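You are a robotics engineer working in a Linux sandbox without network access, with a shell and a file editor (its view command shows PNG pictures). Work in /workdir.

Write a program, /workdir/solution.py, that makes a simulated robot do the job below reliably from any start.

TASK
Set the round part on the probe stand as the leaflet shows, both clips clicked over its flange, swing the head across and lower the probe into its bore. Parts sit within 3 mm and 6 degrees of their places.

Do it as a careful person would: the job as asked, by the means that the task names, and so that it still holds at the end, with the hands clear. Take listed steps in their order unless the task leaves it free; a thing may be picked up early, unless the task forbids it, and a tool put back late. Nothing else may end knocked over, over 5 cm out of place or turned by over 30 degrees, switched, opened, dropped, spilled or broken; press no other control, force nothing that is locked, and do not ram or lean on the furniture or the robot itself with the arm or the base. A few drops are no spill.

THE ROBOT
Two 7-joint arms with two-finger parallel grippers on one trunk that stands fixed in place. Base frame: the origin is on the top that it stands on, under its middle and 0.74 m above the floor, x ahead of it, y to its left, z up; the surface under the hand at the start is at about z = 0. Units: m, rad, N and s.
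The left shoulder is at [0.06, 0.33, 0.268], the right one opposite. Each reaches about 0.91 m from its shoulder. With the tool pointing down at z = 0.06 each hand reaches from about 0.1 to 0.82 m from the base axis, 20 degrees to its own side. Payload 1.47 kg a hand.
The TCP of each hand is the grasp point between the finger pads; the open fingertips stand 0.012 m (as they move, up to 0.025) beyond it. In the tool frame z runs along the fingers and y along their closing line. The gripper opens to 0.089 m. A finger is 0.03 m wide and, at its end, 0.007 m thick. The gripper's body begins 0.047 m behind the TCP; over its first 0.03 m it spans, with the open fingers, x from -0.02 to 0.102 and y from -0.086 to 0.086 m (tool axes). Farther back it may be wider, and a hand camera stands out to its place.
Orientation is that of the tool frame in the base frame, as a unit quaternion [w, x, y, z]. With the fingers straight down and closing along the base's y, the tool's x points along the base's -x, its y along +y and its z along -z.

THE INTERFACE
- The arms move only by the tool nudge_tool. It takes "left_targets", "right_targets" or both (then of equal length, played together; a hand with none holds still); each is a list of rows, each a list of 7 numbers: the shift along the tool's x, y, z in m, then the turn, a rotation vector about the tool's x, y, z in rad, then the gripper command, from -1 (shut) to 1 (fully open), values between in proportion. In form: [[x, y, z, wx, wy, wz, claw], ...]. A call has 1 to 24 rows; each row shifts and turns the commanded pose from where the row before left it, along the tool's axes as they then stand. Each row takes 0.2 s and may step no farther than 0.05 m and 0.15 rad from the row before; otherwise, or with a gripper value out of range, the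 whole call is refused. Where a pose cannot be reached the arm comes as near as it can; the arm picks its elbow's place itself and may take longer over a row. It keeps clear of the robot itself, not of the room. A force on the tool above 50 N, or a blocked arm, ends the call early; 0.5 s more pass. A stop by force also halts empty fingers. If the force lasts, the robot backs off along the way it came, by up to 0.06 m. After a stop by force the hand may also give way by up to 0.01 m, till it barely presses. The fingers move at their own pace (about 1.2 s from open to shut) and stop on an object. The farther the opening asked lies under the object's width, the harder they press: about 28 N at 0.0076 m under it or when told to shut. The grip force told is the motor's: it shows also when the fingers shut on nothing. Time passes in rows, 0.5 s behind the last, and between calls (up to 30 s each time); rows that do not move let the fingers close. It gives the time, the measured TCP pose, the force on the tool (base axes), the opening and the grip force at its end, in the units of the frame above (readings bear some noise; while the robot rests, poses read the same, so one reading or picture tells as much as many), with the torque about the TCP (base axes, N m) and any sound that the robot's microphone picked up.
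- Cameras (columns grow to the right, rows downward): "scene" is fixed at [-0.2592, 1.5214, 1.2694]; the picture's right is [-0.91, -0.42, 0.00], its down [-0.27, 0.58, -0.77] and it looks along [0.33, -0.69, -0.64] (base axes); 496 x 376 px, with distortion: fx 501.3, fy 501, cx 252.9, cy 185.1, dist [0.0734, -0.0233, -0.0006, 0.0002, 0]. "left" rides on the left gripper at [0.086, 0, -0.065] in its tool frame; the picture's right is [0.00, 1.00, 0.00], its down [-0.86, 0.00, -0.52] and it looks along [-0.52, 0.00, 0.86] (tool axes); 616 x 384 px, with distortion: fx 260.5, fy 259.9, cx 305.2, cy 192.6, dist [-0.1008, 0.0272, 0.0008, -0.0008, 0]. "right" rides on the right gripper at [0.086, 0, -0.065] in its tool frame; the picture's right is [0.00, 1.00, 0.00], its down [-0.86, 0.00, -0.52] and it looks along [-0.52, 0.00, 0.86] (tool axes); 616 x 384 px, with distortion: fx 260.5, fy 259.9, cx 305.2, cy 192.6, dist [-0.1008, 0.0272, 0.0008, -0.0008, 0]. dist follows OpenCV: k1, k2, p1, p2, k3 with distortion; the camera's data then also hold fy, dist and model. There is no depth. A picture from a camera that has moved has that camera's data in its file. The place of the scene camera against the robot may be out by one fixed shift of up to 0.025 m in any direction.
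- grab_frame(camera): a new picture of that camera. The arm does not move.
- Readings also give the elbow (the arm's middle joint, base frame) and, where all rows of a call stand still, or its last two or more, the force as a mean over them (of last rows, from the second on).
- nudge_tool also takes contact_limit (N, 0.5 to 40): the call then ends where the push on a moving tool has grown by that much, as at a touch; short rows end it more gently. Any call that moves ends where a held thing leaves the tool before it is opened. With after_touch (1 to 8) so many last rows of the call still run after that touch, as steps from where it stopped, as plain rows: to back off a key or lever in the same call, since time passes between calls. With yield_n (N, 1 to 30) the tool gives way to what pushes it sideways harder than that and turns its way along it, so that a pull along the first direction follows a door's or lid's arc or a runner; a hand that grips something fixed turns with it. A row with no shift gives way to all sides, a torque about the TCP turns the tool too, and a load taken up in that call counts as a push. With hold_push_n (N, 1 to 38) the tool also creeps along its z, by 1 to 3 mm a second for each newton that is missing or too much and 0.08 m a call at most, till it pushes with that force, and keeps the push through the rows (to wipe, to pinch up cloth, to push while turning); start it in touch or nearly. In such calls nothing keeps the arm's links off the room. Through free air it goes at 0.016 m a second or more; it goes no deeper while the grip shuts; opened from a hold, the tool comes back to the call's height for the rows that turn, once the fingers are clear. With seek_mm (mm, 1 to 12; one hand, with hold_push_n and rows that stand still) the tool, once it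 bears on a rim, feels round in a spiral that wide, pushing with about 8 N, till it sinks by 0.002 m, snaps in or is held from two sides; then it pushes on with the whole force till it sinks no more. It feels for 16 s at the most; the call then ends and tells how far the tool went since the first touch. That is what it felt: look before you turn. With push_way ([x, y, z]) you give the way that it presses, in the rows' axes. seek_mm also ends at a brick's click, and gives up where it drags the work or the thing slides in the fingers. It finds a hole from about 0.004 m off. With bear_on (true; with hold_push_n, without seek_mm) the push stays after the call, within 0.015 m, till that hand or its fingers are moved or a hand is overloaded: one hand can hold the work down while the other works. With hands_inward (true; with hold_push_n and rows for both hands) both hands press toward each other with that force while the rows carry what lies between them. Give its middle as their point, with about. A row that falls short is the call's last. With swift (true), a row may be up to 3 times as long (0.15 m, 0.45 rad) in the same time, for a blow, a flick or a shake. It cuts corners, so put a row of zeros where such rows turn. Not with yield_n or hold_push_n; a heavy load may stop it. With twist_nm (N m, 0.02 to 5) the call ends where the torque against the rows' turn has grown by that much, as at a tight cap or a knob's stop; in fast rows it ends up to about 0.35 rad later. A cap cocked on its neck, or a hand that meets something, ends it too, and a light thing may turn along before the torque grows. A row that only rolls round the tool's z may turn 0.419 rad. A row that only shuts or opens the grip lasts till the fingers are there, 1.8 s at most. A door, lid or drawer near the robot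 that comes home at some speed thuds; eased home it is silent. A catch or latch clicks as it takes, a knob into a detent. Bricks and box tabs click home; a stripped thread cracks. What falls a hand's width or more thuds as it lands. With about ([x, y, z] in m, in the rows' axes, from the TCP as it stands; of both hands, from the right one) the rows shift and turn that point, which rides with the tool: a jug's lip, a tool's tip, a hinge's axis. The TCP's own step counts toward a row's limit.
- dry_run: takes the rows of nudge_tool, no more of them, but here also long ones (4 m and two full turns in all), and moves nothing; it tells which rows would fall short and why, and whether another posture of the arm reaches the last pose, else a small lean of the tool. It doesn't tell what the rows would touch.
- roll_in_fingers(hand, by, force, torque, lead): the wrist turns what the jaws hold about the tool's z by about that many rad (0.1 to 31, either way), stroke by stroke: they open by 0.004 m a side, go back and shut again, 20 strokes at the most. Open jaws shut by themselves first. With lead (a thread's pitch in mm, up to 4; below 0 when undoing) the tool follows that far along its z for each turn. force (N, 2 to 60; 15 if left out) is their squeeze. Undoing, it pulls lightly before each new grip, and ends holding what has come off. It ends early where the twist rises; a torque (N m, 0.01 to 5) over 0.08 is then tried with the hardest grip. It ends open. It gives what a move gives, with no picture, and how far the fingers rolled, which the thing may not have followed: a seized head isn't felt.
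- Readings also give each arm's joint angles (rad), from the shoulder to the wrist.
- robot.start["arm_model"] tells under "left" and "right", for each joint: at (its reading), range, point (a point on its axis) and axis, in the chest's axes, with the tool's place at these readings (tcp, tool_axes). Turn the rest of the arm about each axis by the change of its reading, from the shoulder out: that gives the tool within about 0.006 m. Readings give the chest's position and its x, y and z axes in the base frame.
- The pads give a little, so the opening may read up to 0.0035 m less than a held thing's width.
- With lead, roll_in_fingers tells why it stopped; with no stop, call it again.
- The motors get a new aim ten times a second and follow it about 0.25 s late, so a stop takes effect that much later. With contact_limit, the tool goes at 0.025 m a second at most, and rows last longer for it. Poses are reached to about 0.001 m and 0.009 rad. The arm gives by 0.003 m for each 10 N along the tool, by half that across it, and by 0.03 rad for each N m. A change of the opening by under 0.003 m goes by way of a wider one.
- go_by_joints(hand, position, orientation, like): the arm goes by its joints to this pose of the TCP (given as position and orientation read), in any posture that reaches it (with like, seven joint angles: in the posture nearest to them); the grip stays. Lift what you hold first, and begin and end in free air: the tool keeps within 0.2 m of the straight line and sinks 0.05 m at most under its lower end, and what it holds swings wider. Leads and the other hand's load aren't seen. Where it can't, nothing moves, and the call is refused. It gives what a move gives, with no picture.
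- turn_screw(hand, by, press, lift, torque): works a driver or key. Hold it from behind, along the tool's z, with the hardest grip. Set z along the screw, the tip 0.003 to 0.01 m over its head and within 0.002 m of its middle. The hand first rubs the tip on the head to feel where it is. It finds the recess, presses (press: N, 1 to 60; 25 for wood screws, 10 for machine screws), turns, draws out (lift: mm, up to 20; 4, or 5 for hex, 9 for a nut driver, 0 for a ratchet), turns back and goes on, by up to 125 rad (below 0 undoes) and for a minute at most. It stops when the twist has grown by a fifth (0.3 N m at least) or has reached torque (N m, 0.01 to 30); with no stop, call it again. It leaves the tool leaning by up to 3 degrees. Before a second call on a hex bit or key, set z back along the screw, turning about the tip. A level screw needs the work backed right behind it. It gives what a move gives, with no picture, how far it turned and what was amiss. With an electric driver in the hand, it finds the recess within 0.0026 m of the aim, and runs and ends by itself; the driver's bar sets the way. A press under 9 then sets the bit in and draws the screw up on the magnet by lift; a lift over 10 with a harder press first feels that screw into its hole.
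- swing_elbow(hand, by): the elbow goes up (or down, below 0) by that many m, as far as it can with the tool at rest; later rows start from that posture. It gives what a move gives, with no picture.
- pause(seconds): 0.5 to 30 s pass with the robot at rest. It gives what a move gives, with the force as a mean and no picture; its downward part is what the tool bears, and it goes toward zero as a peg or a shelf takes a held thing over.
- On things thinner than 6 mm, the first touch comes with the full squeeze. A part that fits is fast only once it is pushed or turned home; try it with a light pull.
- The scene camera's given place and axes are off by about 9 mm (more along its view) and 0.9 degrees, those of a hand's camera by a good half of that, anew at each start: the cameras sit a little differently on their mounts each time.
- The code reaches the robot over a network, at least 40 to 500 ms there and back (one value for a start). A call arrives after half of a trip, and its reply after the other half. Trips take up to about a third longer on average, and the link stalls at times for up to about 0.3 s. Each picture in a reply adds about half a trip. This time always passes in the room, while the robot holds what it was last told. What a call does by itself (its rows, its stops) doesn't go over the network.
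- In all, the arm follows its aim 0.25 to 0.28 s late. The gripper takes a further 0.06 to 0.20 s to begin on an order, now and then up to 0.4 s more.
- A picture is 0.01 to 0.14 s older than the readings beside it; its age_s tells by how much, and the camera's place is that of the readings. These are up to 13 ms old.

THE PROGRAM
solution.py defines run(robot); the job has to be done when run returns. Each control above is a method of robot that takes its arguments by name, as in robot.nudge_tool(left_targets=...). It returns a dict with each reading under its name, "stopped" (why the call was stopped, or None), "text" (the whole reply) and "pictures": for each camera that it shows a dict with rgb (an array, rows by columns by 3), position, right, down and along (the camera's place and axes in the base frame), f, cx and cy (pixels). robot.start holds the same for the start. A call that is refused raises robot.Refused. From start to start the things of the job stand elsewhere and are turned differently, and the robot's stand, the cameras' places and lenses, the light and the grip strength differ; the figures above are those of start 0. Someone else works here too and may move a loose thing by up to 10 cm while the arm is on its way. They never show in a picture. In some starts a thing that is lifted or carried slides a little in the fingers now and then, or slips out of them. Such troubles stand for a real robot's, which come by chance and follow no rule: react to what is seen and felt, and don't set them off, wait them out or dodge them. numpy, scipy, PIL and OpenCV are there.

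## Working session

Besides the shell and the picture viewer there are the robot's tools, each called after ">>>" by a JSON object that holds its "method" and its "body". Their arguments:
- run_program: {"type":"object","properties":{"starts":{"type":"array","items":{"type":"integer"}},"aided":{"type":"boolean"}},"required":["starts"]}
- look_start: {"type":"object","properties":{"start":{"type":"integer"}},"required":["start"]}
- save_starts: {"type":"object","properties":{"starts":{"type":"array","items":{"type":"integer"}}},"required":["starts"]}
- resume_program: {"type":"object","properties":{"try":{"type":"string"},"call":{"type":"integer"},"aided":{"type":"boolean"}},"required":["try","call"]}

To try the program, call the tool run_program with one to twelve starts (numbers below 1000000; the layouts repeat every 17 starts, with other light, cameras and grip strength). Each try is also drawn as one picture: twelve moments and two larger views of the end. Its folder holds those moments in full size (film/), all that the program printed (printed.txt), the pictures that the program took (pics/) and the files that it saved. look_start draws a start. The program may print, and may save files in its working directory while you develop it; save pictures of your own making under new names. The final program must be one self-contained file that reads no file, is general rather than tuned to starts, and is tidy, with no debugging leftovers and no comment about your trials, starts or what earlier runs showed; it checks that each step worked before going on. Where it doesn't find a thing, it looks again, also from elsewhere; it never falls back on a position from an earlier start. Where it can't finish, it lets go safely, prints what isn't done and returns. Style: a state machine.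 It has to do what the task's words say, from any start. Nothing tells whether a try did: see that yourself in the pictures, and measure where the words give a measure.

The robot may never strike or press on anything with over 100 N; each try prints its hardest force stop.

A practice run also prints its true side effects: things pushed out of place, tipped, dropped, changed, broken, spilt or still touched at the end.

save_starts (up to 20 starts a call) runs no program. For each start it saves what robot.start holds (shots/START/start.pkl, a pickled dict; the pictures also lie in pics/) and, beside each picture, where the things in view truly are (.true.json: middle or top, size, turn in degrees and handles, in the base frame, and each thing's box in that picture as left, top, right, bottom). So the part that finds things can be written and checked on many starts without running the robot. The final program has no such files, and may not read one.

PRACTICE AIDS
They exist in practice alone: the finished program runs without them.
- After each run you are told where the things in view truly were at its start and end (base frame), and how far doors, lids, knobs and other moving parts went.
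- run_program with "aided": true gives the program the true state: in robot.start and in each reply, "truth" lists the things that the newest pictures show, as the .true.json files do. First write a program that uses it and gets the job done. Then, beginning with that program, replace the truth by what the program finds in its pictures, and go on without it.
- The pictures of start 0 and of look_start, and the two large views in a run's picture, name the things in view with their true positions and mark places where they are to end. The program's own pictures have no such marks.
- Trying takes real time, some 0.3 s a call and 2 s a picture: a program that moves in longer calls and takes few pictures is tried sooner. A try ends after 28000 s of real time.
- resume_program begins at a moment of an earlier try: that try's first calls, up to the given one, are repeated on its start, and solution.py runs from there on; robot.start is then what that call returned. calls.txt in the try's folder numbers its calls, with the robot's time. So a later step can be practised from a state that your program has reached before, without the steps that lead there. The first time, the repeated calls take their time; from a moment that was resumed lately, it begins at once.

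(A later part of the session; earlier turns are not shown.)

View /workdir/pics/a.png

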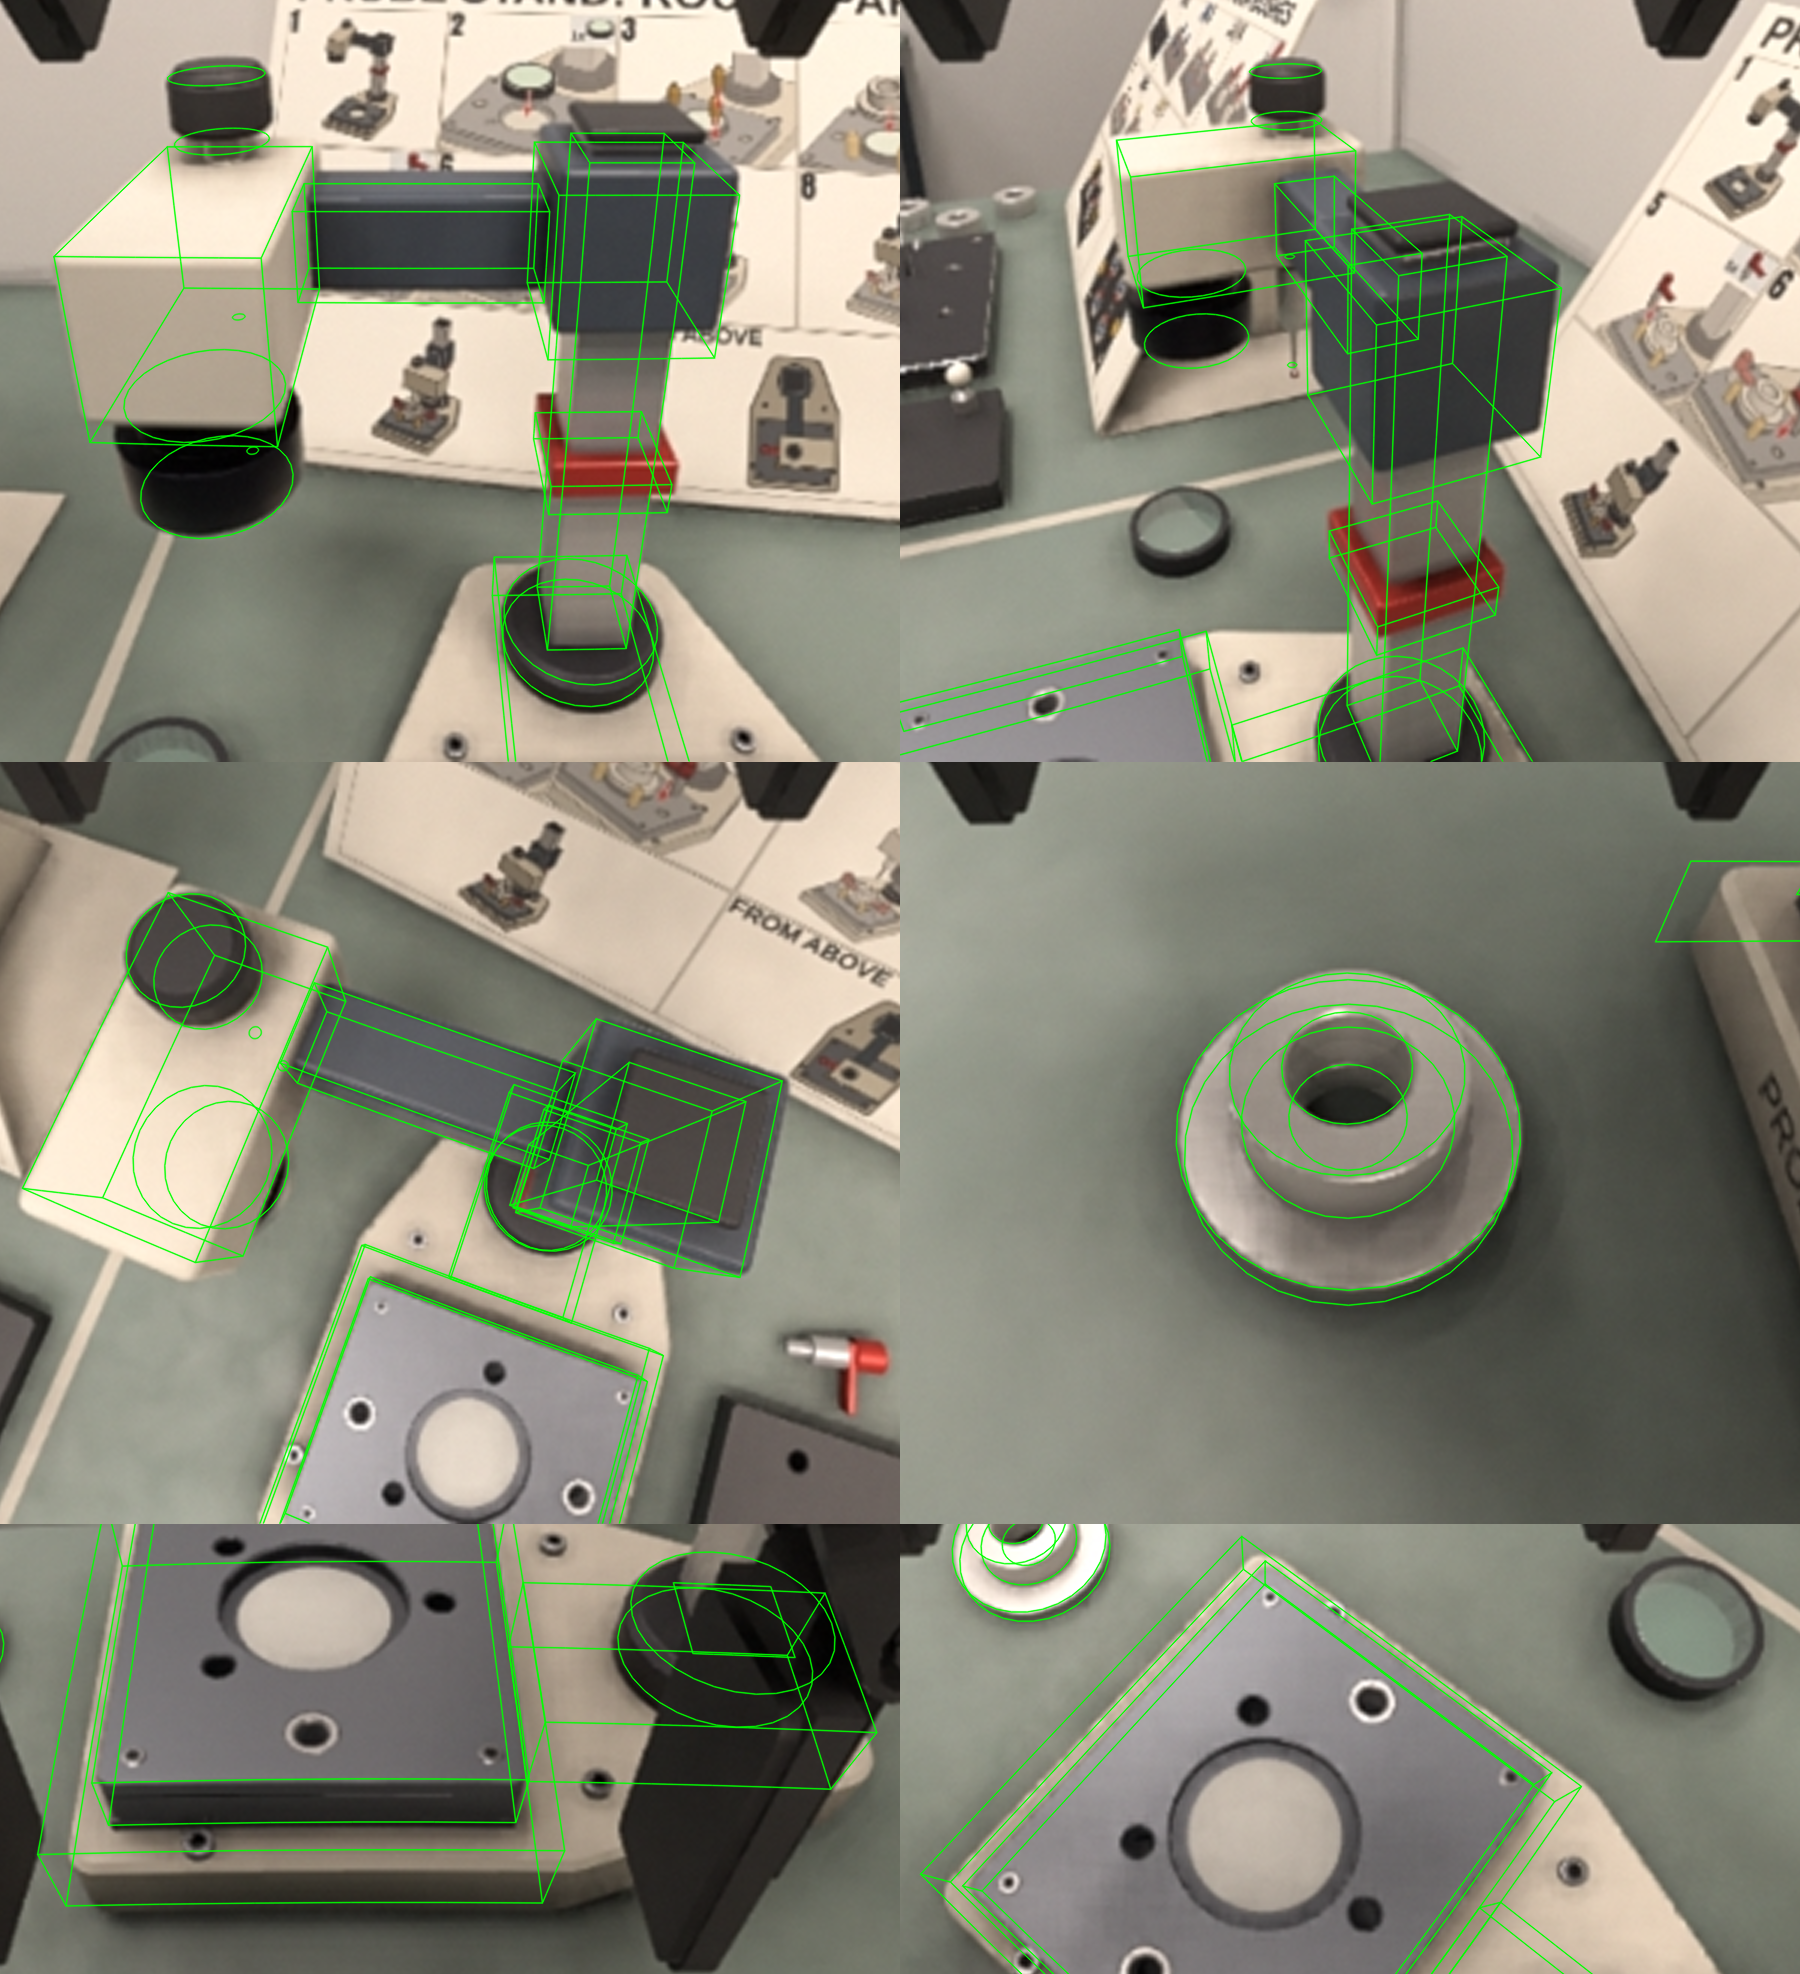

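```bash
cd /workdir && ls -la . src dev runs && cat src/a_geom.py src/b_arm.py
```

```text
.:
total 56
drwxr-xr-x  8 agent agent  4096 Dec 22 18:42 .
drwxr-xr-x 22 root  root   4096 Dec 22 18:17 ..
drwxr-xr-x  2 agent agent  4096 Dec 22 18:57 dev
drwxr-xr-x  2 agent agent  4096 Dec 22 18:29 pics
drwxr-xr-x 11 agent agent  4096 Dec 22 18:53 runs
drwxr-xr-x 19 agent agent  4096 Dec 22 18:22 shots
-rw-r--r--  1 agent agent 17811 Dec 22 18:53 solution.py
drwxr-xr-x  2 agent agent  4096 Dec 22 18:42 src
drwxr-xr-x  3 agent agent  4096 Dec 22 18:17 start0
-rw-r--r--  1 agent agent  1605 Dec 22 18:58 t.py

dev:
total 56
drwxr-xr-x 2 agent agent 4096 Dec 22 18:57 .
drwxr-xr-x 8 agent agent 4096 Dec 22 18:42 ..
-rw-r--r-- 1 agent agent 4159 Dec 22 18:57 ba.py
-rw-r--r-- 1 agent agent  176 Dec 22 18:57 corr0.npy
-rw-r--r-- 1 agent agent 2245 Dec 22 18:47 dbg.py
-rw-r--r-- 1 agent agent 2654 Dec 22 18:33 kin0.py
-rw-r--r-- 1 agent agent 5226 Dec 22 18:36 lib0.py
-rw-r--r-- 1 agent agent 1177 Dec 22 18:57 meas.py
-rw-r--r-- 1 agent agent  798 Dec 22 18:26 mos.py
-rw-r--r-- 1 agent agent   12 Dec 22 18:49 o.sh
-rw-r--r-- 1 agent agent 2954 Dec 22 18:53 plan0.py
-rw-r--r-- 1 agent agent 1213 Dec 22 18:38 view.py

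runs:
total 44
drwxr-xr-x 11 agent agent 4096 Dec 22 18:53 .
drwxr-xr-x  8 agent agent 4096 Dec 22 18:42 ..
drwxr-xr-x  4 agent agent 4096 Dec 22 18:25 002_start0
drwxr-xr-x  4 agent agent 4096 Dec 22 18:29 003_start0
drwxr-xr-x  4 agent agent 4096 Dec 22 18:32 004_start0
drwxr-xr-x  4 agent agent 4096 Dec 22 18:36 005_start0
drwxr-xr-x  4 agent agent 4096 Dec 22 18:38 006_start0
drwxr-xr-x  4 agent agent 4096 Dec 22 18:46 007_start1
drwxr-xr-x  4 agent agent 4096 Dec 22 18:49 008_start1
drwxr-xr-x  4 agent agent 4096 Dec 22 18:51 009_start8
drwxr-xr-x  4 agent agent 4096 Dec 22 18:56 010_start0

src:
total 24
drwxr-xr-x 2 agent agent 4096 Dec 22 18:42 .
drwxr-xr-x 8 agent agent 4096 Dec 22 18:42 ..
-rw-r--r-- 1 agent agent 4764 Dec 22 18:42 a_geom.py
-rw-r--r-- 1 agent agent 6845 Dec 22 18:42 b_arm.py
"""Mount the round part on the probe stand, clip it, swing the head across and lower the probe.

Units are m, rad, N and s.  A pose is a 4 x 4 matrix; unless named otherwise it is in the base frame.
"""
import itertools
from dataclasses import dataclass, field

import cv2
import numpy as np
from scipy import ndimage, optimize
from scipy.spatial.transform import Rotation

MM = 0.001
DEG = np.pi / 180
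UP = np.array([0.0, 0.0, 1.0])


class Setback(Exception):
    """A step did not work out; the state machine may try it again."""


# ---------------------------------------------------------------- poses

def turn(axis, angle):
    """Pose(s) turned about the axis 0, 1 or 2."""
    angle = np.asarray(angle, float)
    i, j = (axis + 1) % 3, (axis + 2) % 3
    out = np.tile(np.eye(4), angle.shape + (1, 1))
    out[..., i, i] = out[..., j, j] = np.cos(angle)
    out[..., j, i] = np.sin(angle)
    out[..., i, j] = -np.sin(angle)
    return out


def shift(*offset):
    """Pose(s) shifted by three numbers or by vector(s)."""
    offset = np.asarray(offset[0] if len(offset) == 1 else offset, float)
    out = np.tile(np.eye(4), offset.shape[:-1] + (1, 1))
    out[..., :3, 3] = offset
    return out


def motion(step):
    """Pose from a shift and a rotation vector (six numbers)."""
    out = shift(step[:3])
    out[:3, :3] = cv2.Rodrigues(np.array(step[3:6], float))[0]
    return out


def inverse(pose):
    return np.linalg.inv(pose)


def difference(start, end):
    """The six numbers that lead from one pose to another, in the first one's axes."""
    step = inverse(start) @ end
    return np.concatenate([step[:3, 3], Rotation.from_matrix(step[:3, :3]).as_rotvec()])


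def apply(pose, points):
    """Points (M x 3) carried by one pose (gives M x 3) or by N poses (gives N x M x 3)."""
    points = np.asarray(points, float)
    if points.ndim == 1:
        return pose[..., :3, :3] @ points + pose[..., :3, 3]
    return points @ np.swapaxes(pose[..., :3, :3], -1, -2) + pose[..., None, :3, 3]


def length(vectors):
    return np.sqrt(np.square(vectors).sum(-1))


def wrap(angle):
    return (angle + np.pi) % (2 * np.pi) - np.pi


def heading(vector):
    return np.arctan2(vector[..., 1], vector[..., 0])


def circle(radius, z=0.0, count=32):
    angles = np.arange(count) * 2 * np.pi / count
    return np.stack([radius * np.cos(angles), radius * np.sin(angles), np.full(count, z)], 1)


# ---------------------------------------------------------------- shapes

class Box:
    """A box between two corners (given in mm)."""

    def __init__(self, low, high, colour=None):
        self.low, self.high, self.colour = np.array(low) * MM, np.array(high) * MM, colour
        self.vertices = np.array(list(itertools.product(*zip(self.low, self.high))))

    def distance(self, points):
        beyond = np.maximum(self.low - points, points - self.high)
        return length(np.maximum(beyond, 0)) + np.minimum(beyond.max(-1), 0)


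class Round:
    """An upright cylinder or cone between two heights (given in mm)."""

    def __init__(self, heights, radii, colour=None, at=(0, 0)):
        self.heights, self.radii = np.array(heights) * MM, np.broadcast_to(radii, 2) * MM
        self.at, self.colour = np.array([*at, 0]) * MM, colour
        self.vertices = np.vstack([circle(r, z) for r, z in zip(self.radii, self.heights)]) + self.at

    def distance(self, points):
        z = points[..., 2]
        out = length(points[..., :2] - self.at[:2]) - np.interp(z, self.heights, self.radii)
        over = np.maximum(self.heights[0] - z, z - self.heights[1])
        return np.hypot(np.maximum(out, 0), np.maximum(over, 0)) + np.minimum(np.maximum(out, over), 0)


class Shape:
    """A rigid body made of convex pieces."""

    def __init__(self, *pieces):
        self.pieces = pieces
        self.vertices = np.vstack([piece.vertices for piece in pieces])
        self.middle = (self.vertices.min(0) + self.vertices.max(0)) / 2
        self.reach = length(self.vertices - self.middle).max()

    def distance(self, pose, points, horizon):
        """Distance of points (M x 3) from the body; those well beyond the horizon read as the horizon."""
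        out = np.full(len(points), horizon)
        near = np.square(points - apply(pose, self.middle)).sum(-1) < (self.reach + horizon) ** 2
        if near.any():
            local = apply(inverse(pose), points[near])
            out[near] = np.min([piece.distance(local) for piece in self.pieces], 0)
        return out


def spheres(*chains):
    """Rows of centre and radius from chains of (from, to, radius, count), given in mm."""
    return np.array([[*centre, radius] for start, end, radius, count in chains
                     for centre in np.linspace(start, end, count)]) * MM


# ---------------------------------------------------------------- the robot's build

FULL_GAP = 0.0888
PAD_HALF_WIDTH, PAD_LENGTH, PAD_THICKNESS = 0.015, 0.038, 0.007
UPPER_ARM, FOREARM, WRIST = (0.0525, 0, 0.293), (-0.0775, 0, 0.3425), (-0.076, 0, 0.247)
HAND_BODY = spheres(((14, -42, -57), (14, 42, -57), 14, 5), ((-14, -42, -57), (-14, 42, -57), 14, 5),
                    ((0, -24, -85), (0, 24, -85), 32, 3), ((0, -16, -120), (0, 16, -120), 36, 2),
                    ((-45, 0, -90), (-45, 0, -106), 20, 2), ((92, 0, -78), (92, 0, -78), 23, 1),
                    ((70, 0, -100), (50, 0, -113), 12, 2))
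LINKS = {1: spheres(((0, 10, 0), (0, -75, 0), 47, 3), ((0, -80, 50), (0, -75, 105), 42, 2),
                    ((0, -35, 120), (0, 0, 125), 45, 2), ((0, 0, 165), (0, 0, 200), 45, 2)),
         2: spheres(((-35, -12, -60), (0, -35, 0), 45, 3)),
         3: spheres(((0, 10, 0), (0, 80, 0), 43, 3), ((-25, 75, 35), (-70, 65, 100), 40, 3),
                    ((-77, 20, 120), (-77, 0, 185), 40, 3)),
         4: spheres(((0, 10, -135), (0, 60, -85), 35, 3), ((0, 65, -45), (0, 65, 0), 34, 2)),
         5: spheres(((0, 25, 0), (0, -40, 0), 37, 3), ((-38, -20, 0), (-38, -20, 35), 36, 2),
                    ((-76, 0, -3), (-76, 0, 95), 40, 4))}
PEDESTAL = Shape(Round((0, 12), 64), Round((12, 175), 47), Round((175, 270), 52),
                 Box((-85, -25, 10), (-40, 25, 50)))
MAST = Shape(Round((0, 110), 55), Box((-90, -40, 80), (90, 40, 120)))


def fingertip(gap):
    """How far the fingertips stand beyond the TCP: the fingers swing on parallel links."""
    return np.sqrt(0.055 ** 2 - (gap / 2 - 0.0089) ** 2) - 0.030


def finger_spheres(gap, fine=False):
    """Both fingers with their knuckles; the fine model follows the pads to about a millimetre."""
    y, z = gap / 2 / MM, fingertip(gap) / MM
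    chains = [((-7, y + 11, z - 43), (7, y + 11, z - 43), 10, 2),
              ((0, y + 26, z - 58), (0, 50 + 0.62 * y, z - 72), 13, 2)]
    if fine:
        chains += [((-12, y + 3.5, z - back), (12, y + 3.5, z - back), 3.5, 7) for back in (3.5, 8, 13, 19, 26, 33)]
        chains += [((-14, y + out, z - 1), (14, y + out, z - 1), 1, 7) for out in (1, 6)]
        chains += [((x, y + 9, z - 9), (x, y + 9, z - 30), 4, 4) for x in (-5, 5)]
    else:
        chains += [((x, y + 5, z - 7), (x, y + 5, z - 27), 9, 3) for x in (-8, 8)]
    one = spheres(*chains)
    return np.vstack([one, one * [1, -1, 1, 1]])


def hand_spheres(gap):
    return np.vstack([HAND_BODY, finger_spheres(gap)])


class Kinematics:
    """One arm: seven joints that turn in turn about z and y when it stands straight up."""

    def __init__(self, model, chest):
        self.shoulder = np.array(model["point"][0]) + chest
        self.sense = np.where(np.arange(7) % 2, 1, np.sign(model["axis"][0][2]))
        self.low, self.high = np.array(model["range"]).T
        self.base = shift(self.shoulder * [1, 1, 0])
        self.owner = np.concatenate([np.full(len(s), joint) for joint, s in LINKS.items()])

    def frames(self, joints):
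        """The frames of the first six links and of the tool (N x 7 x 4 x 4)."""
        joints = np.atleast_2d(joints) * self.sense
        offsets = {0: self.shoulder, 2: UPPER_ARM, 4: FOREARM, 6: WRIST}
        frame, out = np.eye(4), []
        for j in range(7):
            step = turn(1 if j % 2 else 2, joints[:, j] + (np.pi if j == 6 else 0))
            if j == 2:
                frame = frame @ step @ shift(offsets[j])
            else:
                frame = frame @ shift(offsets[j]) @ step if j in offsets else frame @ step
            out.append(frame)
        return np.stack(out, 1)

    def postures(self, pose, last=np.linspace(-2.9, 2.9, 88)):
        """The postures that reach a tool pose, for a row of angles of the last joint."""
        hand = pose @ turn(2, np.pi - last * self.sense[6])
        to_wrist = apply(hand, -np.array(WRIST)) - self.shoulder
        hand, hinge = hand[:, :3, :3], hand[:, :3, 1]
        upper, fore = length(UPPER_ARM), length(FOREARM)
        straight = np.arctan2(UPPER_ARM[0], UPPER_ARM[2]) - np.arctan2(FOREARM[0], FOREARM[2])
        found = []
        with np.errstate(invalid="ignore"):
            elbow = straight + np.arccos((length(to_wrist) ** 2 - upper ** 2 - fore ** 2) / (2 * upper * fore))
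            unbend = turn(1, -elbow)[:, :3, :3]
            local = unbend @ UPPER_ARM + FOREARM
            flat = to_wrist - (to_wrist * hinge).sum(1, keepdims=True) * hinge
            span = length(flat)[:, None]
            cosine = local[:, 2:] / span
            for side in (1, -1):
                z = (cosine * flat + side * np.sqrt(1 - cosine ** 2) * np.cross(hinge, flat)) / span
                x = (to_wrist - local[:, 2:] * z) / local[:, :1]
                forearm = np.stack([x, np.cross(z, x), z], 2)
                arm, wrist = forearm @ unbend, forearm.transpose(0, 2, 1) @ hand
                for way in (1, -1):
                    found.append(np.stack([
                        heading(way * arm[:, :, 2]), way * np.arccos(np.clip(arm[:, 2, 2], -1, 1)),
                        np.arctan2(way * arm[:, 2, 1], -way * arm[:, 2, 0]), elbow,
                        np.arctan2(-wrist[:, 0, 1], wrist[:, 1, 1]), np.arctan2(-wrist[:, 2, 0], wrist[:, 2, 2]),
                        last * self.sense[6]], 1) * self.sense)
            found = np.concatenate(found)
            return found[self.slack(found) > 0.02]

    def slack(self, joints):
        """How far the joints are from the nearest end of their ranges."""
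        return np.minimum(joints - self.low, self.high - joints).min(-1)

    def link_spheres(self, frames):
        """Centres (N x M x 3) and radii of the spheres that fill the links."""
        centres = np.concatenate([apply(frames[:, joint], s[:, :3]) for joint, s in LINKS.items()], 1)
        return centres, np.concatenate([s[:, 3] for s in LINKS.values()])

    def self_clearance(self, frames, hand):
        """Room between the outer end of the arm and its own pedestal and upper links."""
        centres, radii = self.link_spheres(frames)
        centres = np.concatenate([centres, apply(frames[:, 6], hand[:, :3])], 1)
        radii = np.concatenate([radii, hand[:, 3]])
        owner = np.concatenate([self.owner, np.full(len(hand), 6)])
        outer = owner >= 4
        room = PEDESTAL.distance(self.base, centres[:, outer].reshape(-1, 3), 0.15).reshape(len(frames), -1)
        room = (room - radii[outer]).min(1)
        for first, second in ((owner <= 2, outer), (owner == 3, owner == 6)):
            a, b = centres[:, first], centres[:, second]
            square = (a * a).sum(-1)[:, :, None] + (b * b).sum(-1)[:, None] - 2 * a @ b.transpose(0, 2, 1)
            room = np.minimum(room, (np.sqrt(square) - radii[first, None] - radii[second]).min((1, 2)))
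        return room
```

```bash
cd /workdir && cat dev/dbg.py dev/plan0.py dev/ba.py dev/meas.py dev/mos.py
```

```text
# ---- dev helpers
import pickle, time, json
np.set_printoptions(precision=3,suppress=True,linewidth=170)
DOWN=turn(1,np.pi)
def pose_of(r,side='left'):
    q=r[side+'_orientation']; T=shift(r[side+'_position']); T[:3,:3]=Rotation.from_quat([*q[1:],q[0]]).as_matrix(); return T
def quat(T):
    q=Rotation.from_matrix(T[:3,:3]).as_quat(); return [float(q[3]),*map(float,q[:3])]
class Dev:
    def __init__(s,robot,side='left'):
        s.r=robot; s.side=side; s.last=robot.start; s.k=Kinematics(robot.start['arm_model'][side],robot.start['chest position']); s.cmd=s.pose; s.claw=1.0
    @property
    def pose(s): return pose_of(s.last,s.side)
    @property
    def q(s): return np.array(s.last[s.side+'_joint angles'])
    @property
    def gap(s): return s.last[s.side+'_finger_gap']
    def jgo(s,T,q=None):
        if q is None:
            Q=s.k.postures(T); F=s.k.frames(Q); c=s.k.self_clearance(F,hand_spheres(s.gap))
            q=Q[(0.1*np.abs(Q-s.q).sum(1)-3*F[:,2,2,3]+0.2*np.abs(Q[:,2])-40*np.minimum(c,0.06)).argmin()]
        s.last=s.r.go_by_joints(hand=s.side,position=list(map(float,T[:3,3])),orientation=quat(T),like=list(map(float,q))); s.cmd=T
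        if np.abs(s.q-q).max()>0.15: print('posture differs',s.q,q)
    def go(s,T,gap=None,step=0.03,extra=0,**kw):
        if gap is not None: s.claw=max(-1,min(1,2*gap/FULL_GAP-1))
        d=difference(s.cmd,T); n=int(max(1,np.ceil(max(length(d[:3])/step,length(d[3:])/0.13))))
        P=[s.cmd@motion(d*i/n) for i in range(n+1)]
        rows=[[*map(float,difference(P[i],P[i+1])),s.claw] for i in range(n)]+[[0,0,0,0,0,0,s.claw]]*extra
        s.last=s.r.nudge_tool(**{s.side+'_targets':rows},**kw); s.cmd=T
        if s.last['stopped'] or 'out of reach' in s.last['text']: s.cmd=s.pose
        return s.notes()
    def notes(s): return [l for l in s.last['text'].split('\n') if not l.startswith(('t:','left_','right_','chest','left joints','right joints'))]
    def pic(s,name,cam=None):
        cam=cam or s.side; r=s.r.grab_frame(camera=cam); p=r['pictures'][cam]
        pickle.dump(dict(pic=p,state={k:v for k,v in s.last.items() if k not in('pictures','truth')},truth=r.get('truth')),open(name+'.pkl','wb'))
        cv2.imwrite(name+'.png',p['rgb'][:,:,::-1]); return r

from scipy.sparse import csgraph
STAND0=Shape(Box((-78,-72,0),(170,72,22)),Box((-60,-65,0),(60,65,42)),Round((0,230),38,at=(122,0)),Box((55,95,110),(150,150,265)),Box((100,0,175),(145,120,225)))
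class World0:
    def __init__(s,y0,leafx=0.586,leafy=0.47):
        s.things=[(STAND0,shift(0.264,y0,0)),(MAST,np.eye(4)),(Shape(Box((-100,-230,0),(100,230,60)),Box((-55,-230,0),(100,230,130)),Box((0,-230,0),(100,230,200)),Box((40,-230,0),(100,230,270))),shift(leafx-0.02,leafy,0)),
          (Shape(Box((-100,-215,0),(100,215,60)),Box((-55,-215,0),(100,215,130)),Box((0,-215,0),(100,215,200)),Box((40,-215,0),(100,215,270))),shift(0.393,y0+0.467,0)),
          (Shape(Box((-50,-50,0),(250,400,60))),shift(0,y0+0.259,0)),(Shape(Round((0,900),40)),shift(-0.05,0,0))]
    def clearance(s,P,r,floor=0.04):
        f=P.reshape(-1,3); d=f[:,2]-floor
        for sh,T in s.things: d=np.minimum(d,sh.distance(T,f,0.1))
        return (d.reshape(P.shape[:-1])-r).min(-1)
def room(k,w,Q,hand,floor=0.04):
    F=k.frames(Q); c,r=k.link_spheres(F)
    return np.minimum(np.minimum(w.clearance(c,r)-0.012,w.clearance(apply(F[:,6],hand[:,:3]),hand[:,3],floor)-0.005),k.self_clearance(F,hand)-0.03)
def route(k,w,q0,q1,hand,floor):
    rng=np.random.default_rng(0)
    def free(a,b):
        n=int(np.abs(a-b).max()/0.05)+2
        return room(k,w,np.linspace(a,b,n+2)[1:-1],hand,floor).min()>-0.002
    if free(q0,q1): return [q1]
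    t=rng.uniform(-0.2,1.2,(400,1)).clip(0,1); N=q0*(1-t)+q1*t+rng.normal(0,0.4,(400,7)); N=N[k.slack(N)>0.1]; N=N[room(k,w,N,hand,floor)>0.02][:100]
    N=np.vstack([q0,q1,N]); d=np.abs(N[:,None]-N[None]); C=d.max(2)+0.3*d.sum(2)+1; ok=set()
    for it in range(600):
        D,pre=csgraph.dijkstra(C,indices=1,return_predecessors=True)
        if not np.isfinite(D[0]): break
        p=[0]
        while p[-1]!=1: p.append(pre[p[-1]])
        for e in zip(p,p[1:]):
            if e in ok: continue
            if free(N[e[0]],N[e[1]]): ok.add(e)
            else: C[e]=C[e[::-1]]=0; break
        else: return [N[i] for i in p[1:]]
def travel(a,w,T,floor=0.04,name=''):
    k=a.k; hand=hand_spheres(a.gap); Q=k.postures(T)
    if len(Q):
        r=room(k,w,Q,hand,floor); Q=Q[r>0]; r=r[r>0]
    if not len(Q): print('no posture',name); return False
    q=Q[(0.15*np.abs(Q-a.q).sum(1)-40*np.minimum(r,0.03)-3*k.frames(Q)[:,2,2,3]-np.minimum(k.slack(Q),0.4)*3).argmin()]
    p=route(k,w,a.q,q,hand,floor)
    if p is None: print('no route',name); return False
    for x in p: a.jgo(k.frames(x)[0,6],x)
    return True
def park(robot):
    b=Dev(robot,'right'); b.go(shift(0,0,0.42-b.pose[2,3])@b.pose)
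    b.jgo(shift(0.2,-0.6,0.42)@turn(2,1.5)@DOWN); return b
def view(target,dist,yaw,tilt):
    # camera optical axis: leaning `tilt` from straight down toward heading `yaw`
    R=turn(2,yaw*DEG)@turn(1,-(tilt-31)*DEG)@DOWN
    cam=np.array(target)-dist*(R[:3,:3]@np.array([-0.36,0,0.933]))
    return shift(cam)@R@shift(-0.086,0,0.065)
import sys,glob
exec(open('/workdir/src/a_geom.py').read()); exec(open('/workdir/dev/dbg.py').read())
class Pic:
    def __init__(s,f):
        d=pickle.load(open(f,'rb')); p=s.raw=d['pic']; s.state=d['state'] if 'state' in d else None; s.rgb=p['rgb']; s.name=f.split('/')[-1][:-4]
        s.stated=shift(p['position']); s.stated[:3,:3]=Rotation.from_matrix(np.stack([p['right'],p['down'],p['along']],1)).as_matrix()
        s.g=s.rgb.astype(np.float32).mean(2); s.corr=np.eye(4)
    @property
    def pose(s): return s.stated@s.corr
    def project(s,P,corr=None):
        c=apply(inverse(s.stated@(s.corr if corr is None else corr)),P); p=s.raw
        x,y=c[...,0]/c[...,2],c[...,1]/c[...,2]; k1,k2,p1,p2,_=p['dist']; r=x*x+y*y; g=1+k1*r+k2*r*r
        return np.stack([p['cx']+p['f']*(x*g+2*p1*x*y+p2*(r+2*x*x)),p['cy']+p['fy']*(y*g+p1*(r+2*y*y)+2*p2*x*y)],-1)
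    def ray(s,uv):
        p=s.raw; n=cv2.undistortPoints(np.array(uv,float).reshape(-1,1,2),np.array([[p['f'],0,p['cx']],[0,p['fy'],p['cy']],[0,0,1]]),p['dist'])[:,0]
        return np.c_[n,np.ones(len(n))]@s.pose[:3,:3].T
    def ortho(s,T,half,res=0.00025):
        u=np.arange(-half[0],half[0],res); v=np.arange(-half[1],half[1],res); U,V=np.meshgrid(u,v)
        uv=s.project(apply(T,np.stack([U,V,0*U],-1).reshape(-1,3))).reshape(*U.shape,2).astype(np.float32)
        return cv2.remap(s.rgb[:,:,::-1].copy(),uv[...,0],uv[...,1],cv2.INTER_CUBIC)
def edges(pic,c,r,pol,L):
    P=circle(r,0,24)+c; uv=pic.project(P); n=pic.project(circle(r*1.01,0,24)+c)-uv
    t=np.roll(uv,-1,0)-np.roll(uv,1,0); nn=np.c_[t[:,1],-t[:,0]]; nn/=length(nn)[:,None]; nn*=np.sign((nn*n).sum(1))[:,None]
    o=np.arange(-L-.5,L+.51,.25); S=(uv[:,None]+o[None,:,None]*nn[:,None]).astype(np.float32)
    pr=ndimage.map_coordinates(pic.g,[S[...,1],S[...,0]],order=3,mode='nearest'); g=(pr[:,:-4]-pr[:,4:])*pol; oo=o[2:-2]
    i=g.argmax(1); ok=(i>0)&(i<len(oo)-1)&(g.max(1)>6)&(uv>3).all(1)&(uv<[612,380]).all(1)
    return uv+oo[i][:,None]*nn,nn,ok
if __name__=='__main__':
    pics=[Pic(f'/workdir/runs/010_start0/v{i:02d}.pkl') for i in(1,4,5,6,8,14,15,16)]
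    F={'sockL':(0,.05,.04,.0062,1),'sockR':(0,-.05,.04,.0062,1),'p0':(.0355,0,.04,.0045,-1),'p1':(-.0252,.0252,.04,.0045,-1),'p2':(-.0252,-.0252,.04,.0045,-1),
       'disc':(0,0,.034,.021,1),'rim':(0,0,.04,.027,-1),'s0':(.045,.057,.04,.003,1),'s1':(.045,-.057,.04,.003,1),'s2':(-.045,.057,.04,.003,1),'s3':(-.045,-.057,.04,.003,1),
       'sLi':(0,.05,.04,.004,-1),'sRi':(0,-.05,.04,.004,-1)}
    names=list(F); X=np.array([F[n][:4] for n in names]); X[:,:2]+=[.264,.518]
    # coarse start: disc centroid in each picture
    obs=[]
    for p in pics[:7]:
        uv=p.project(X[5,:3]); lab,n=ndimage.label(p.g>165); l=lab[int(uv[1]),int(uv[0])]; obs.append(np.array(ndimage.center_of_mass(lab==l))[::-1])
    r=optimize.least_squares(lambda x:np.r_[np.concatenate([p.project(x[6:],motion(x[:6]))-o for p,o in zip(pics,obs)]),x[:3]/.01,x[3:6]/.02],np.r_[np.zeros(6),X[5,:3]])
    c=np.load('dev/corr0.npy')
    use={1:names,4:names,5:names,6:names,8:[n for n in names if n!='s2'],14:['sockR','sRi','p0','p2','s1','s3'],15:['sockR','sRi','p0','p2','s1','s3']}
    H=np.array([(.2395,.34+y,.02,.005) for y in(-.046,0,.046)]+[(.3055,.34+y,.02,.005) for y in(-.03,.03)]); X=np.vstack([X,H]); hn=[f'h{i}' for i in range(5)]; names+=hn
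    for n in hn: F[n]=(0,0,0,0,-1)
    use[14]+=hn;use[15]+=hn;use[16]=hn; use[5]=use[5]+hn
    for L in(2.5,2,1.5,1.5):
        O=[]
        for p in pics:
            p.corr=motion(c)
            for n in set(use[int(p.name[1:])]):
                j=names.index(n); O.append((p,j,*edges(p,X[j,:3],X[j,3],F[n][4],L)))
        def res(x):
            C=motion(x[:6]);Y=x[6:].reshape(-1,4)
            return np.concatenate([(((p.project(circle(Y[j,3],0,24)+Y[j,:3],C)-e)*n).sum(1))[ok] for p,j,e,n,ok in O])
        r=optimize.least_squares(res,np.r_[c,X.ravel()],loss='cauchy',f_scale=L/5,x_scale=1e-3,max_nfev=12); c=r.x[:6];X=r.x[6:].reshape(-1,4)
        print(L,np.median(np.abs(r.fun)),len(r.fun))
    print(c*1e3)
    for n,x in zip(names,X): print(n,(x-[.264,.518,0,0])*1e3)
    np.save('/workdir/dev/corr0.npy',c)
from dev.ba import *
c=motion(np.load('dev/corr0.npy'))
def P(i,run='010_start0'):
    p=Pic(f'runs/{run}/{i}.pkl'); p.corr=c; return p
def gridded(im,res,step=0.005):
    h,w=im.shape[:2]; ov=im.copy(); k=round(step/res)
    for x in range((w//2)%k,w,k): cv2.line(ov,(x,0),(x,h),(0,0,255) if x==w//2 else (0,255,255) if (x-w//2)%(2*k)==0 else (0,160,0),1)
    for y in range((h//2)%k,h,k): cv2.line(ov,(0,y),(w,y),(0,0,255) if y==h//2 else (0,255,255) if (y-h//2)%(2*k)==0 else (0,160,0),1)
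    return cv2.addWeighted(im,.7,ov,.3,0)
if __name__=='__main__':
    r=0.0001
    a=gridded(P('clip','003_start0').ortho(shift(.194,.335,.007)@turn(2,-29*DEG),(.03,.03),r),r)
    b=gridded(P('v16').ortho(shift(.16,.37,.0055)@turn(2,31*DEG),(.03,.03),r),r)
    d=gridded(P('v21').ortho(shift(.351,.215,.02)@turn(2,np.pi/2)@turn(0,-np.pi/2),(.03,.03),r),r)
    e=gridded(P('v16').ortho(shift(.355,.353,.007)@turn(2,-23*DEG),(.03,.03),r),r)
    f=gridded(P('v15').ortho(shift(.16,.37,.0055)@turn(2,31*DEG),(.03,.03),r),r)
    g=gridded(P('v22').ortho(shift(.351,.215,.02)@turn(0,-np.pi/2),(.03,.03),r),r)
    cv2.imwrite('pics/a.png',np.vstack([np.hstack([a,b,d]),np.hstack([e,f,g])]))
import sys,cv2,numpy as np
# usage: mos.py out ncol scale rot files...
out,n,sc,rot=sys.argv[1],int(sys.argv[2]),float(sys.argv[3]),int(sys.argv[4])
ims=[]
for f in sys.argv[5:]:
    crop=None
    if '@' in f: f,c=f.split('@'); crop=list(map(int,c.split(',')))
    im=cv2.imread(f)
    if crop: im=im[crop[1]:crop[3],crop[0]:crop[2]]
    if rot: im=im[::-1,::-1]
    im=cv2.resize(im,None,fx=sc,fy=sc,interpolation=cv2.INTER_CUBIC if sc>1 else cv2.INTER_AREA)
    cv2.putText(im,f.split('/')[-1][:-4],(3,14),0,0.5,(0,0,255),1); ims.append(im)
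h=max(i.shape[0] for i in ims);w=max(i.shape[1] for i in ims)
ims=[cv2.copyMakeBorder(i,0,h-i.shape[0],0,w-i.shape[1],0) for i in ims]
while len(ims)%n: ims.append(ims[0]*0)
cv2.imwrite(out,np.vstack([np.hstack(ims[i:i+n]) for i in range(0,len(ims),n)]))
```

View /workdir/start0/pics/000_scene.png

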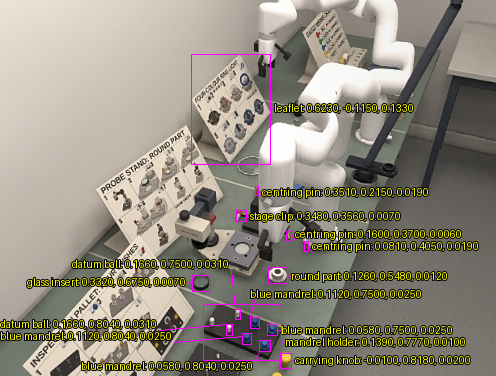

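```bash
cd /workdir && ls runs/010_start0 runs/003_start0 shots/0 shots/0/pics; cat shots/0/pics/*scene*.true.json | head -c 3500; python dev/mos.py pics/m.png 4 0.62 1 $(ls runs/010_start0/v*.png | head -24)
```

```text
runs/003_start0:
calls.txt
clip.pkl
clip.png
clip2.pkl
clip2.png
clip3.pkl
clip3.png
clip4.pkl
clip4.png
clip5.pkl
clip5.png
film
film.png
head.pkl
head.png
l00.pkl
l00.png
l01.pkl
l01.png
l02.pkl
l02.png
l03.pkl
l03.png
l10.pkl
l10.png
l11.pkl
l11.png
part.pkl
part.png
pics
pin.pkl
pin.png
printed.txt
solution.py
stage0.pkl
stage0.png
stage1.pkl
stage1.png

runs/010_start0:
calls.txt
film
film.png
pics
printed.txt
solution.py
v01.pkl
v01.png
v04.pkl
v04.png
v05.pkl
v05.png
v06.pkl
v06.png
v08.pkl
v08.png
v09.pkl
v09.png
v10.pkl
v10.png
v11.pkl
v11.png
v12.pkl
v12.png
v14.pkl
v14.png
v15.pkl
v15.png
v16.pkl
v16.png
v18.pkl
v18.png
v20.pkl
v20.png
v21.pkl
v21.png
v22.pkl
v22.png
v23.pkl
v23.png
v26.pkl
v26.png

shots/0:
pics
start.pkl

shots/0/pics:
000_left.json
000_left.png
000_left.true.json
000_right.json
000_right.png
000_right.true.json
000_scene.json
000_scene.png
000_scene.true.json
{"time_s": 0.0, "things": [{"name": "glass insert", "centre": [0.332, 0.675, 0.007], "size": [0.052, 0.052, 0.014], "yaw": 53.0, "tilt": 0, "foot_top_z": [0.0, 0.014], "box": [192, 275, 209, 291]}, {"name": "round part", "centre": [0.126, 0.548, 0.012], "size": [0.058, 0.058, 0.024], "yaw": -125.0, "tilt": 0, "foot_top_z": [0.0, 0.024], "box": [268, 267, 287, 283]}, {"name": "centring pin", "centre": [0.351, 0.215, 0.019], "size": [0.012, 0.012, 0.037], "yaw": -169.0, "tilt": 0, "foot_top_z": [0.0, 0.037], "box": [255, 186, 258, 195]}, {"name": "centring pin", "centre": [0.081, 0.405, 0.019], "size": [0.012, 0.012, 0.037], "yaw": -157.0, "tilt": 0, "foot_top_z": [0.0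, 0.037], "box": [304, 241, 308, 251]}, {"name": "centring pin", "centre": [0.16, 0.37, 0.006], "size": [0.012, 0.012, 0.037], "yaw": -149.0, "tilt": 90, "foot_top_z": [-0.001, 0.013], "box": [286, 231, 291, 240]}, {"name": "stage clip", "centre": [0.198, 0.33, 0.007], "size": [0.016, 0.035, 0.048], "yaw": -29.0, "tilt": 87, "foot_top_z": [-0.003, 0.017]}, {"name": "stage clip", "centre": [0.348, 0.356, 0.007], "size": [0.016, 0.035, 0.048], "yaw": -23.0, "tilt": 87, "foot_top_z": [-0.003, 0.017], "box": [236, 210, 246, 221]}, {"name": "leaflet", "centre": [0.623, -0.115, 0.133], "size": [0.42, 0.193, 0.265], "yaw": -90.0, "tilt": 0, "foot_top_z": [0.0, 0.265], "box": [191, 54, 270, 164]}, {"name": "blue mandrel", "centre": [0.058, 0.75, 0.025], "size": [0.028, 0.028, 0.033], "yaw": 90.0, "tilt": 0, "foot_top_z": [0.008, 0.041], "box": [267, 324, 277, 335]}, {"name": "blue mandrel", "centre": [0.112, 0.75, 0.025], "size": [0.028, 0.028, 0.033], "yaw": 90.0, "tilt": 0, "foot_top_z": [0.008, 0.041], "box": [250, 317, 259, 328]}, {"name": "blue mandrel", "centre": [0.058, 0.804, 0.025], "size": [0.028, 0.028, 0.033], "yaw": 90.0, "tilt": 0, "foot_top_z": [0.008, 0.041], "box": [259, 340, 270, 351]}, {"name": "datum ball", "centre": [0.166, 0.75, 0.031], "size": [0.014, 0.014, 0.046], "yaw": 90.0, "tilt": 0, "foot_top_z": [0.008, 0.054], "box": [235, 309, 240, 319]}, {"name": "blue mandrel", "centre": [0.112, 0.804, 0.025], "size": [0.028, 0.028, 0.033], "yaw": 90.0, "tilt": 0, "foot_top_z": [0.008, 0.041], "box": [242, 333, 251, 344]}, {"name": "datum ball", "centre": [0.166, 0.804, 0.031], "size": [0.014, 0.014, 0.046], "yaw": 90.0, "tilt": 0, "foot_top_z": [0.008, 0.054], "box": [226, 324, 232, 335]}, {"name": "carrying knob", "centre": [-0.01, 0.818, 0.02], "size": [0.028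, 0.028, 0.04], "yaw": 90.0, "tilt": 0, "foot_top_z": [0.0, 0.04], "box": [280, 353, 291, 368]}, {"name": "mandrel holder", "centre": [0.139, 0.777, 0.01], "size": [0.096, 0.204, 0.02], "yaw": -90.0, "tilt": 0, "foot_top_z": [0.0, 0.02], "box": [203, 304, 281, 360]}]}
```

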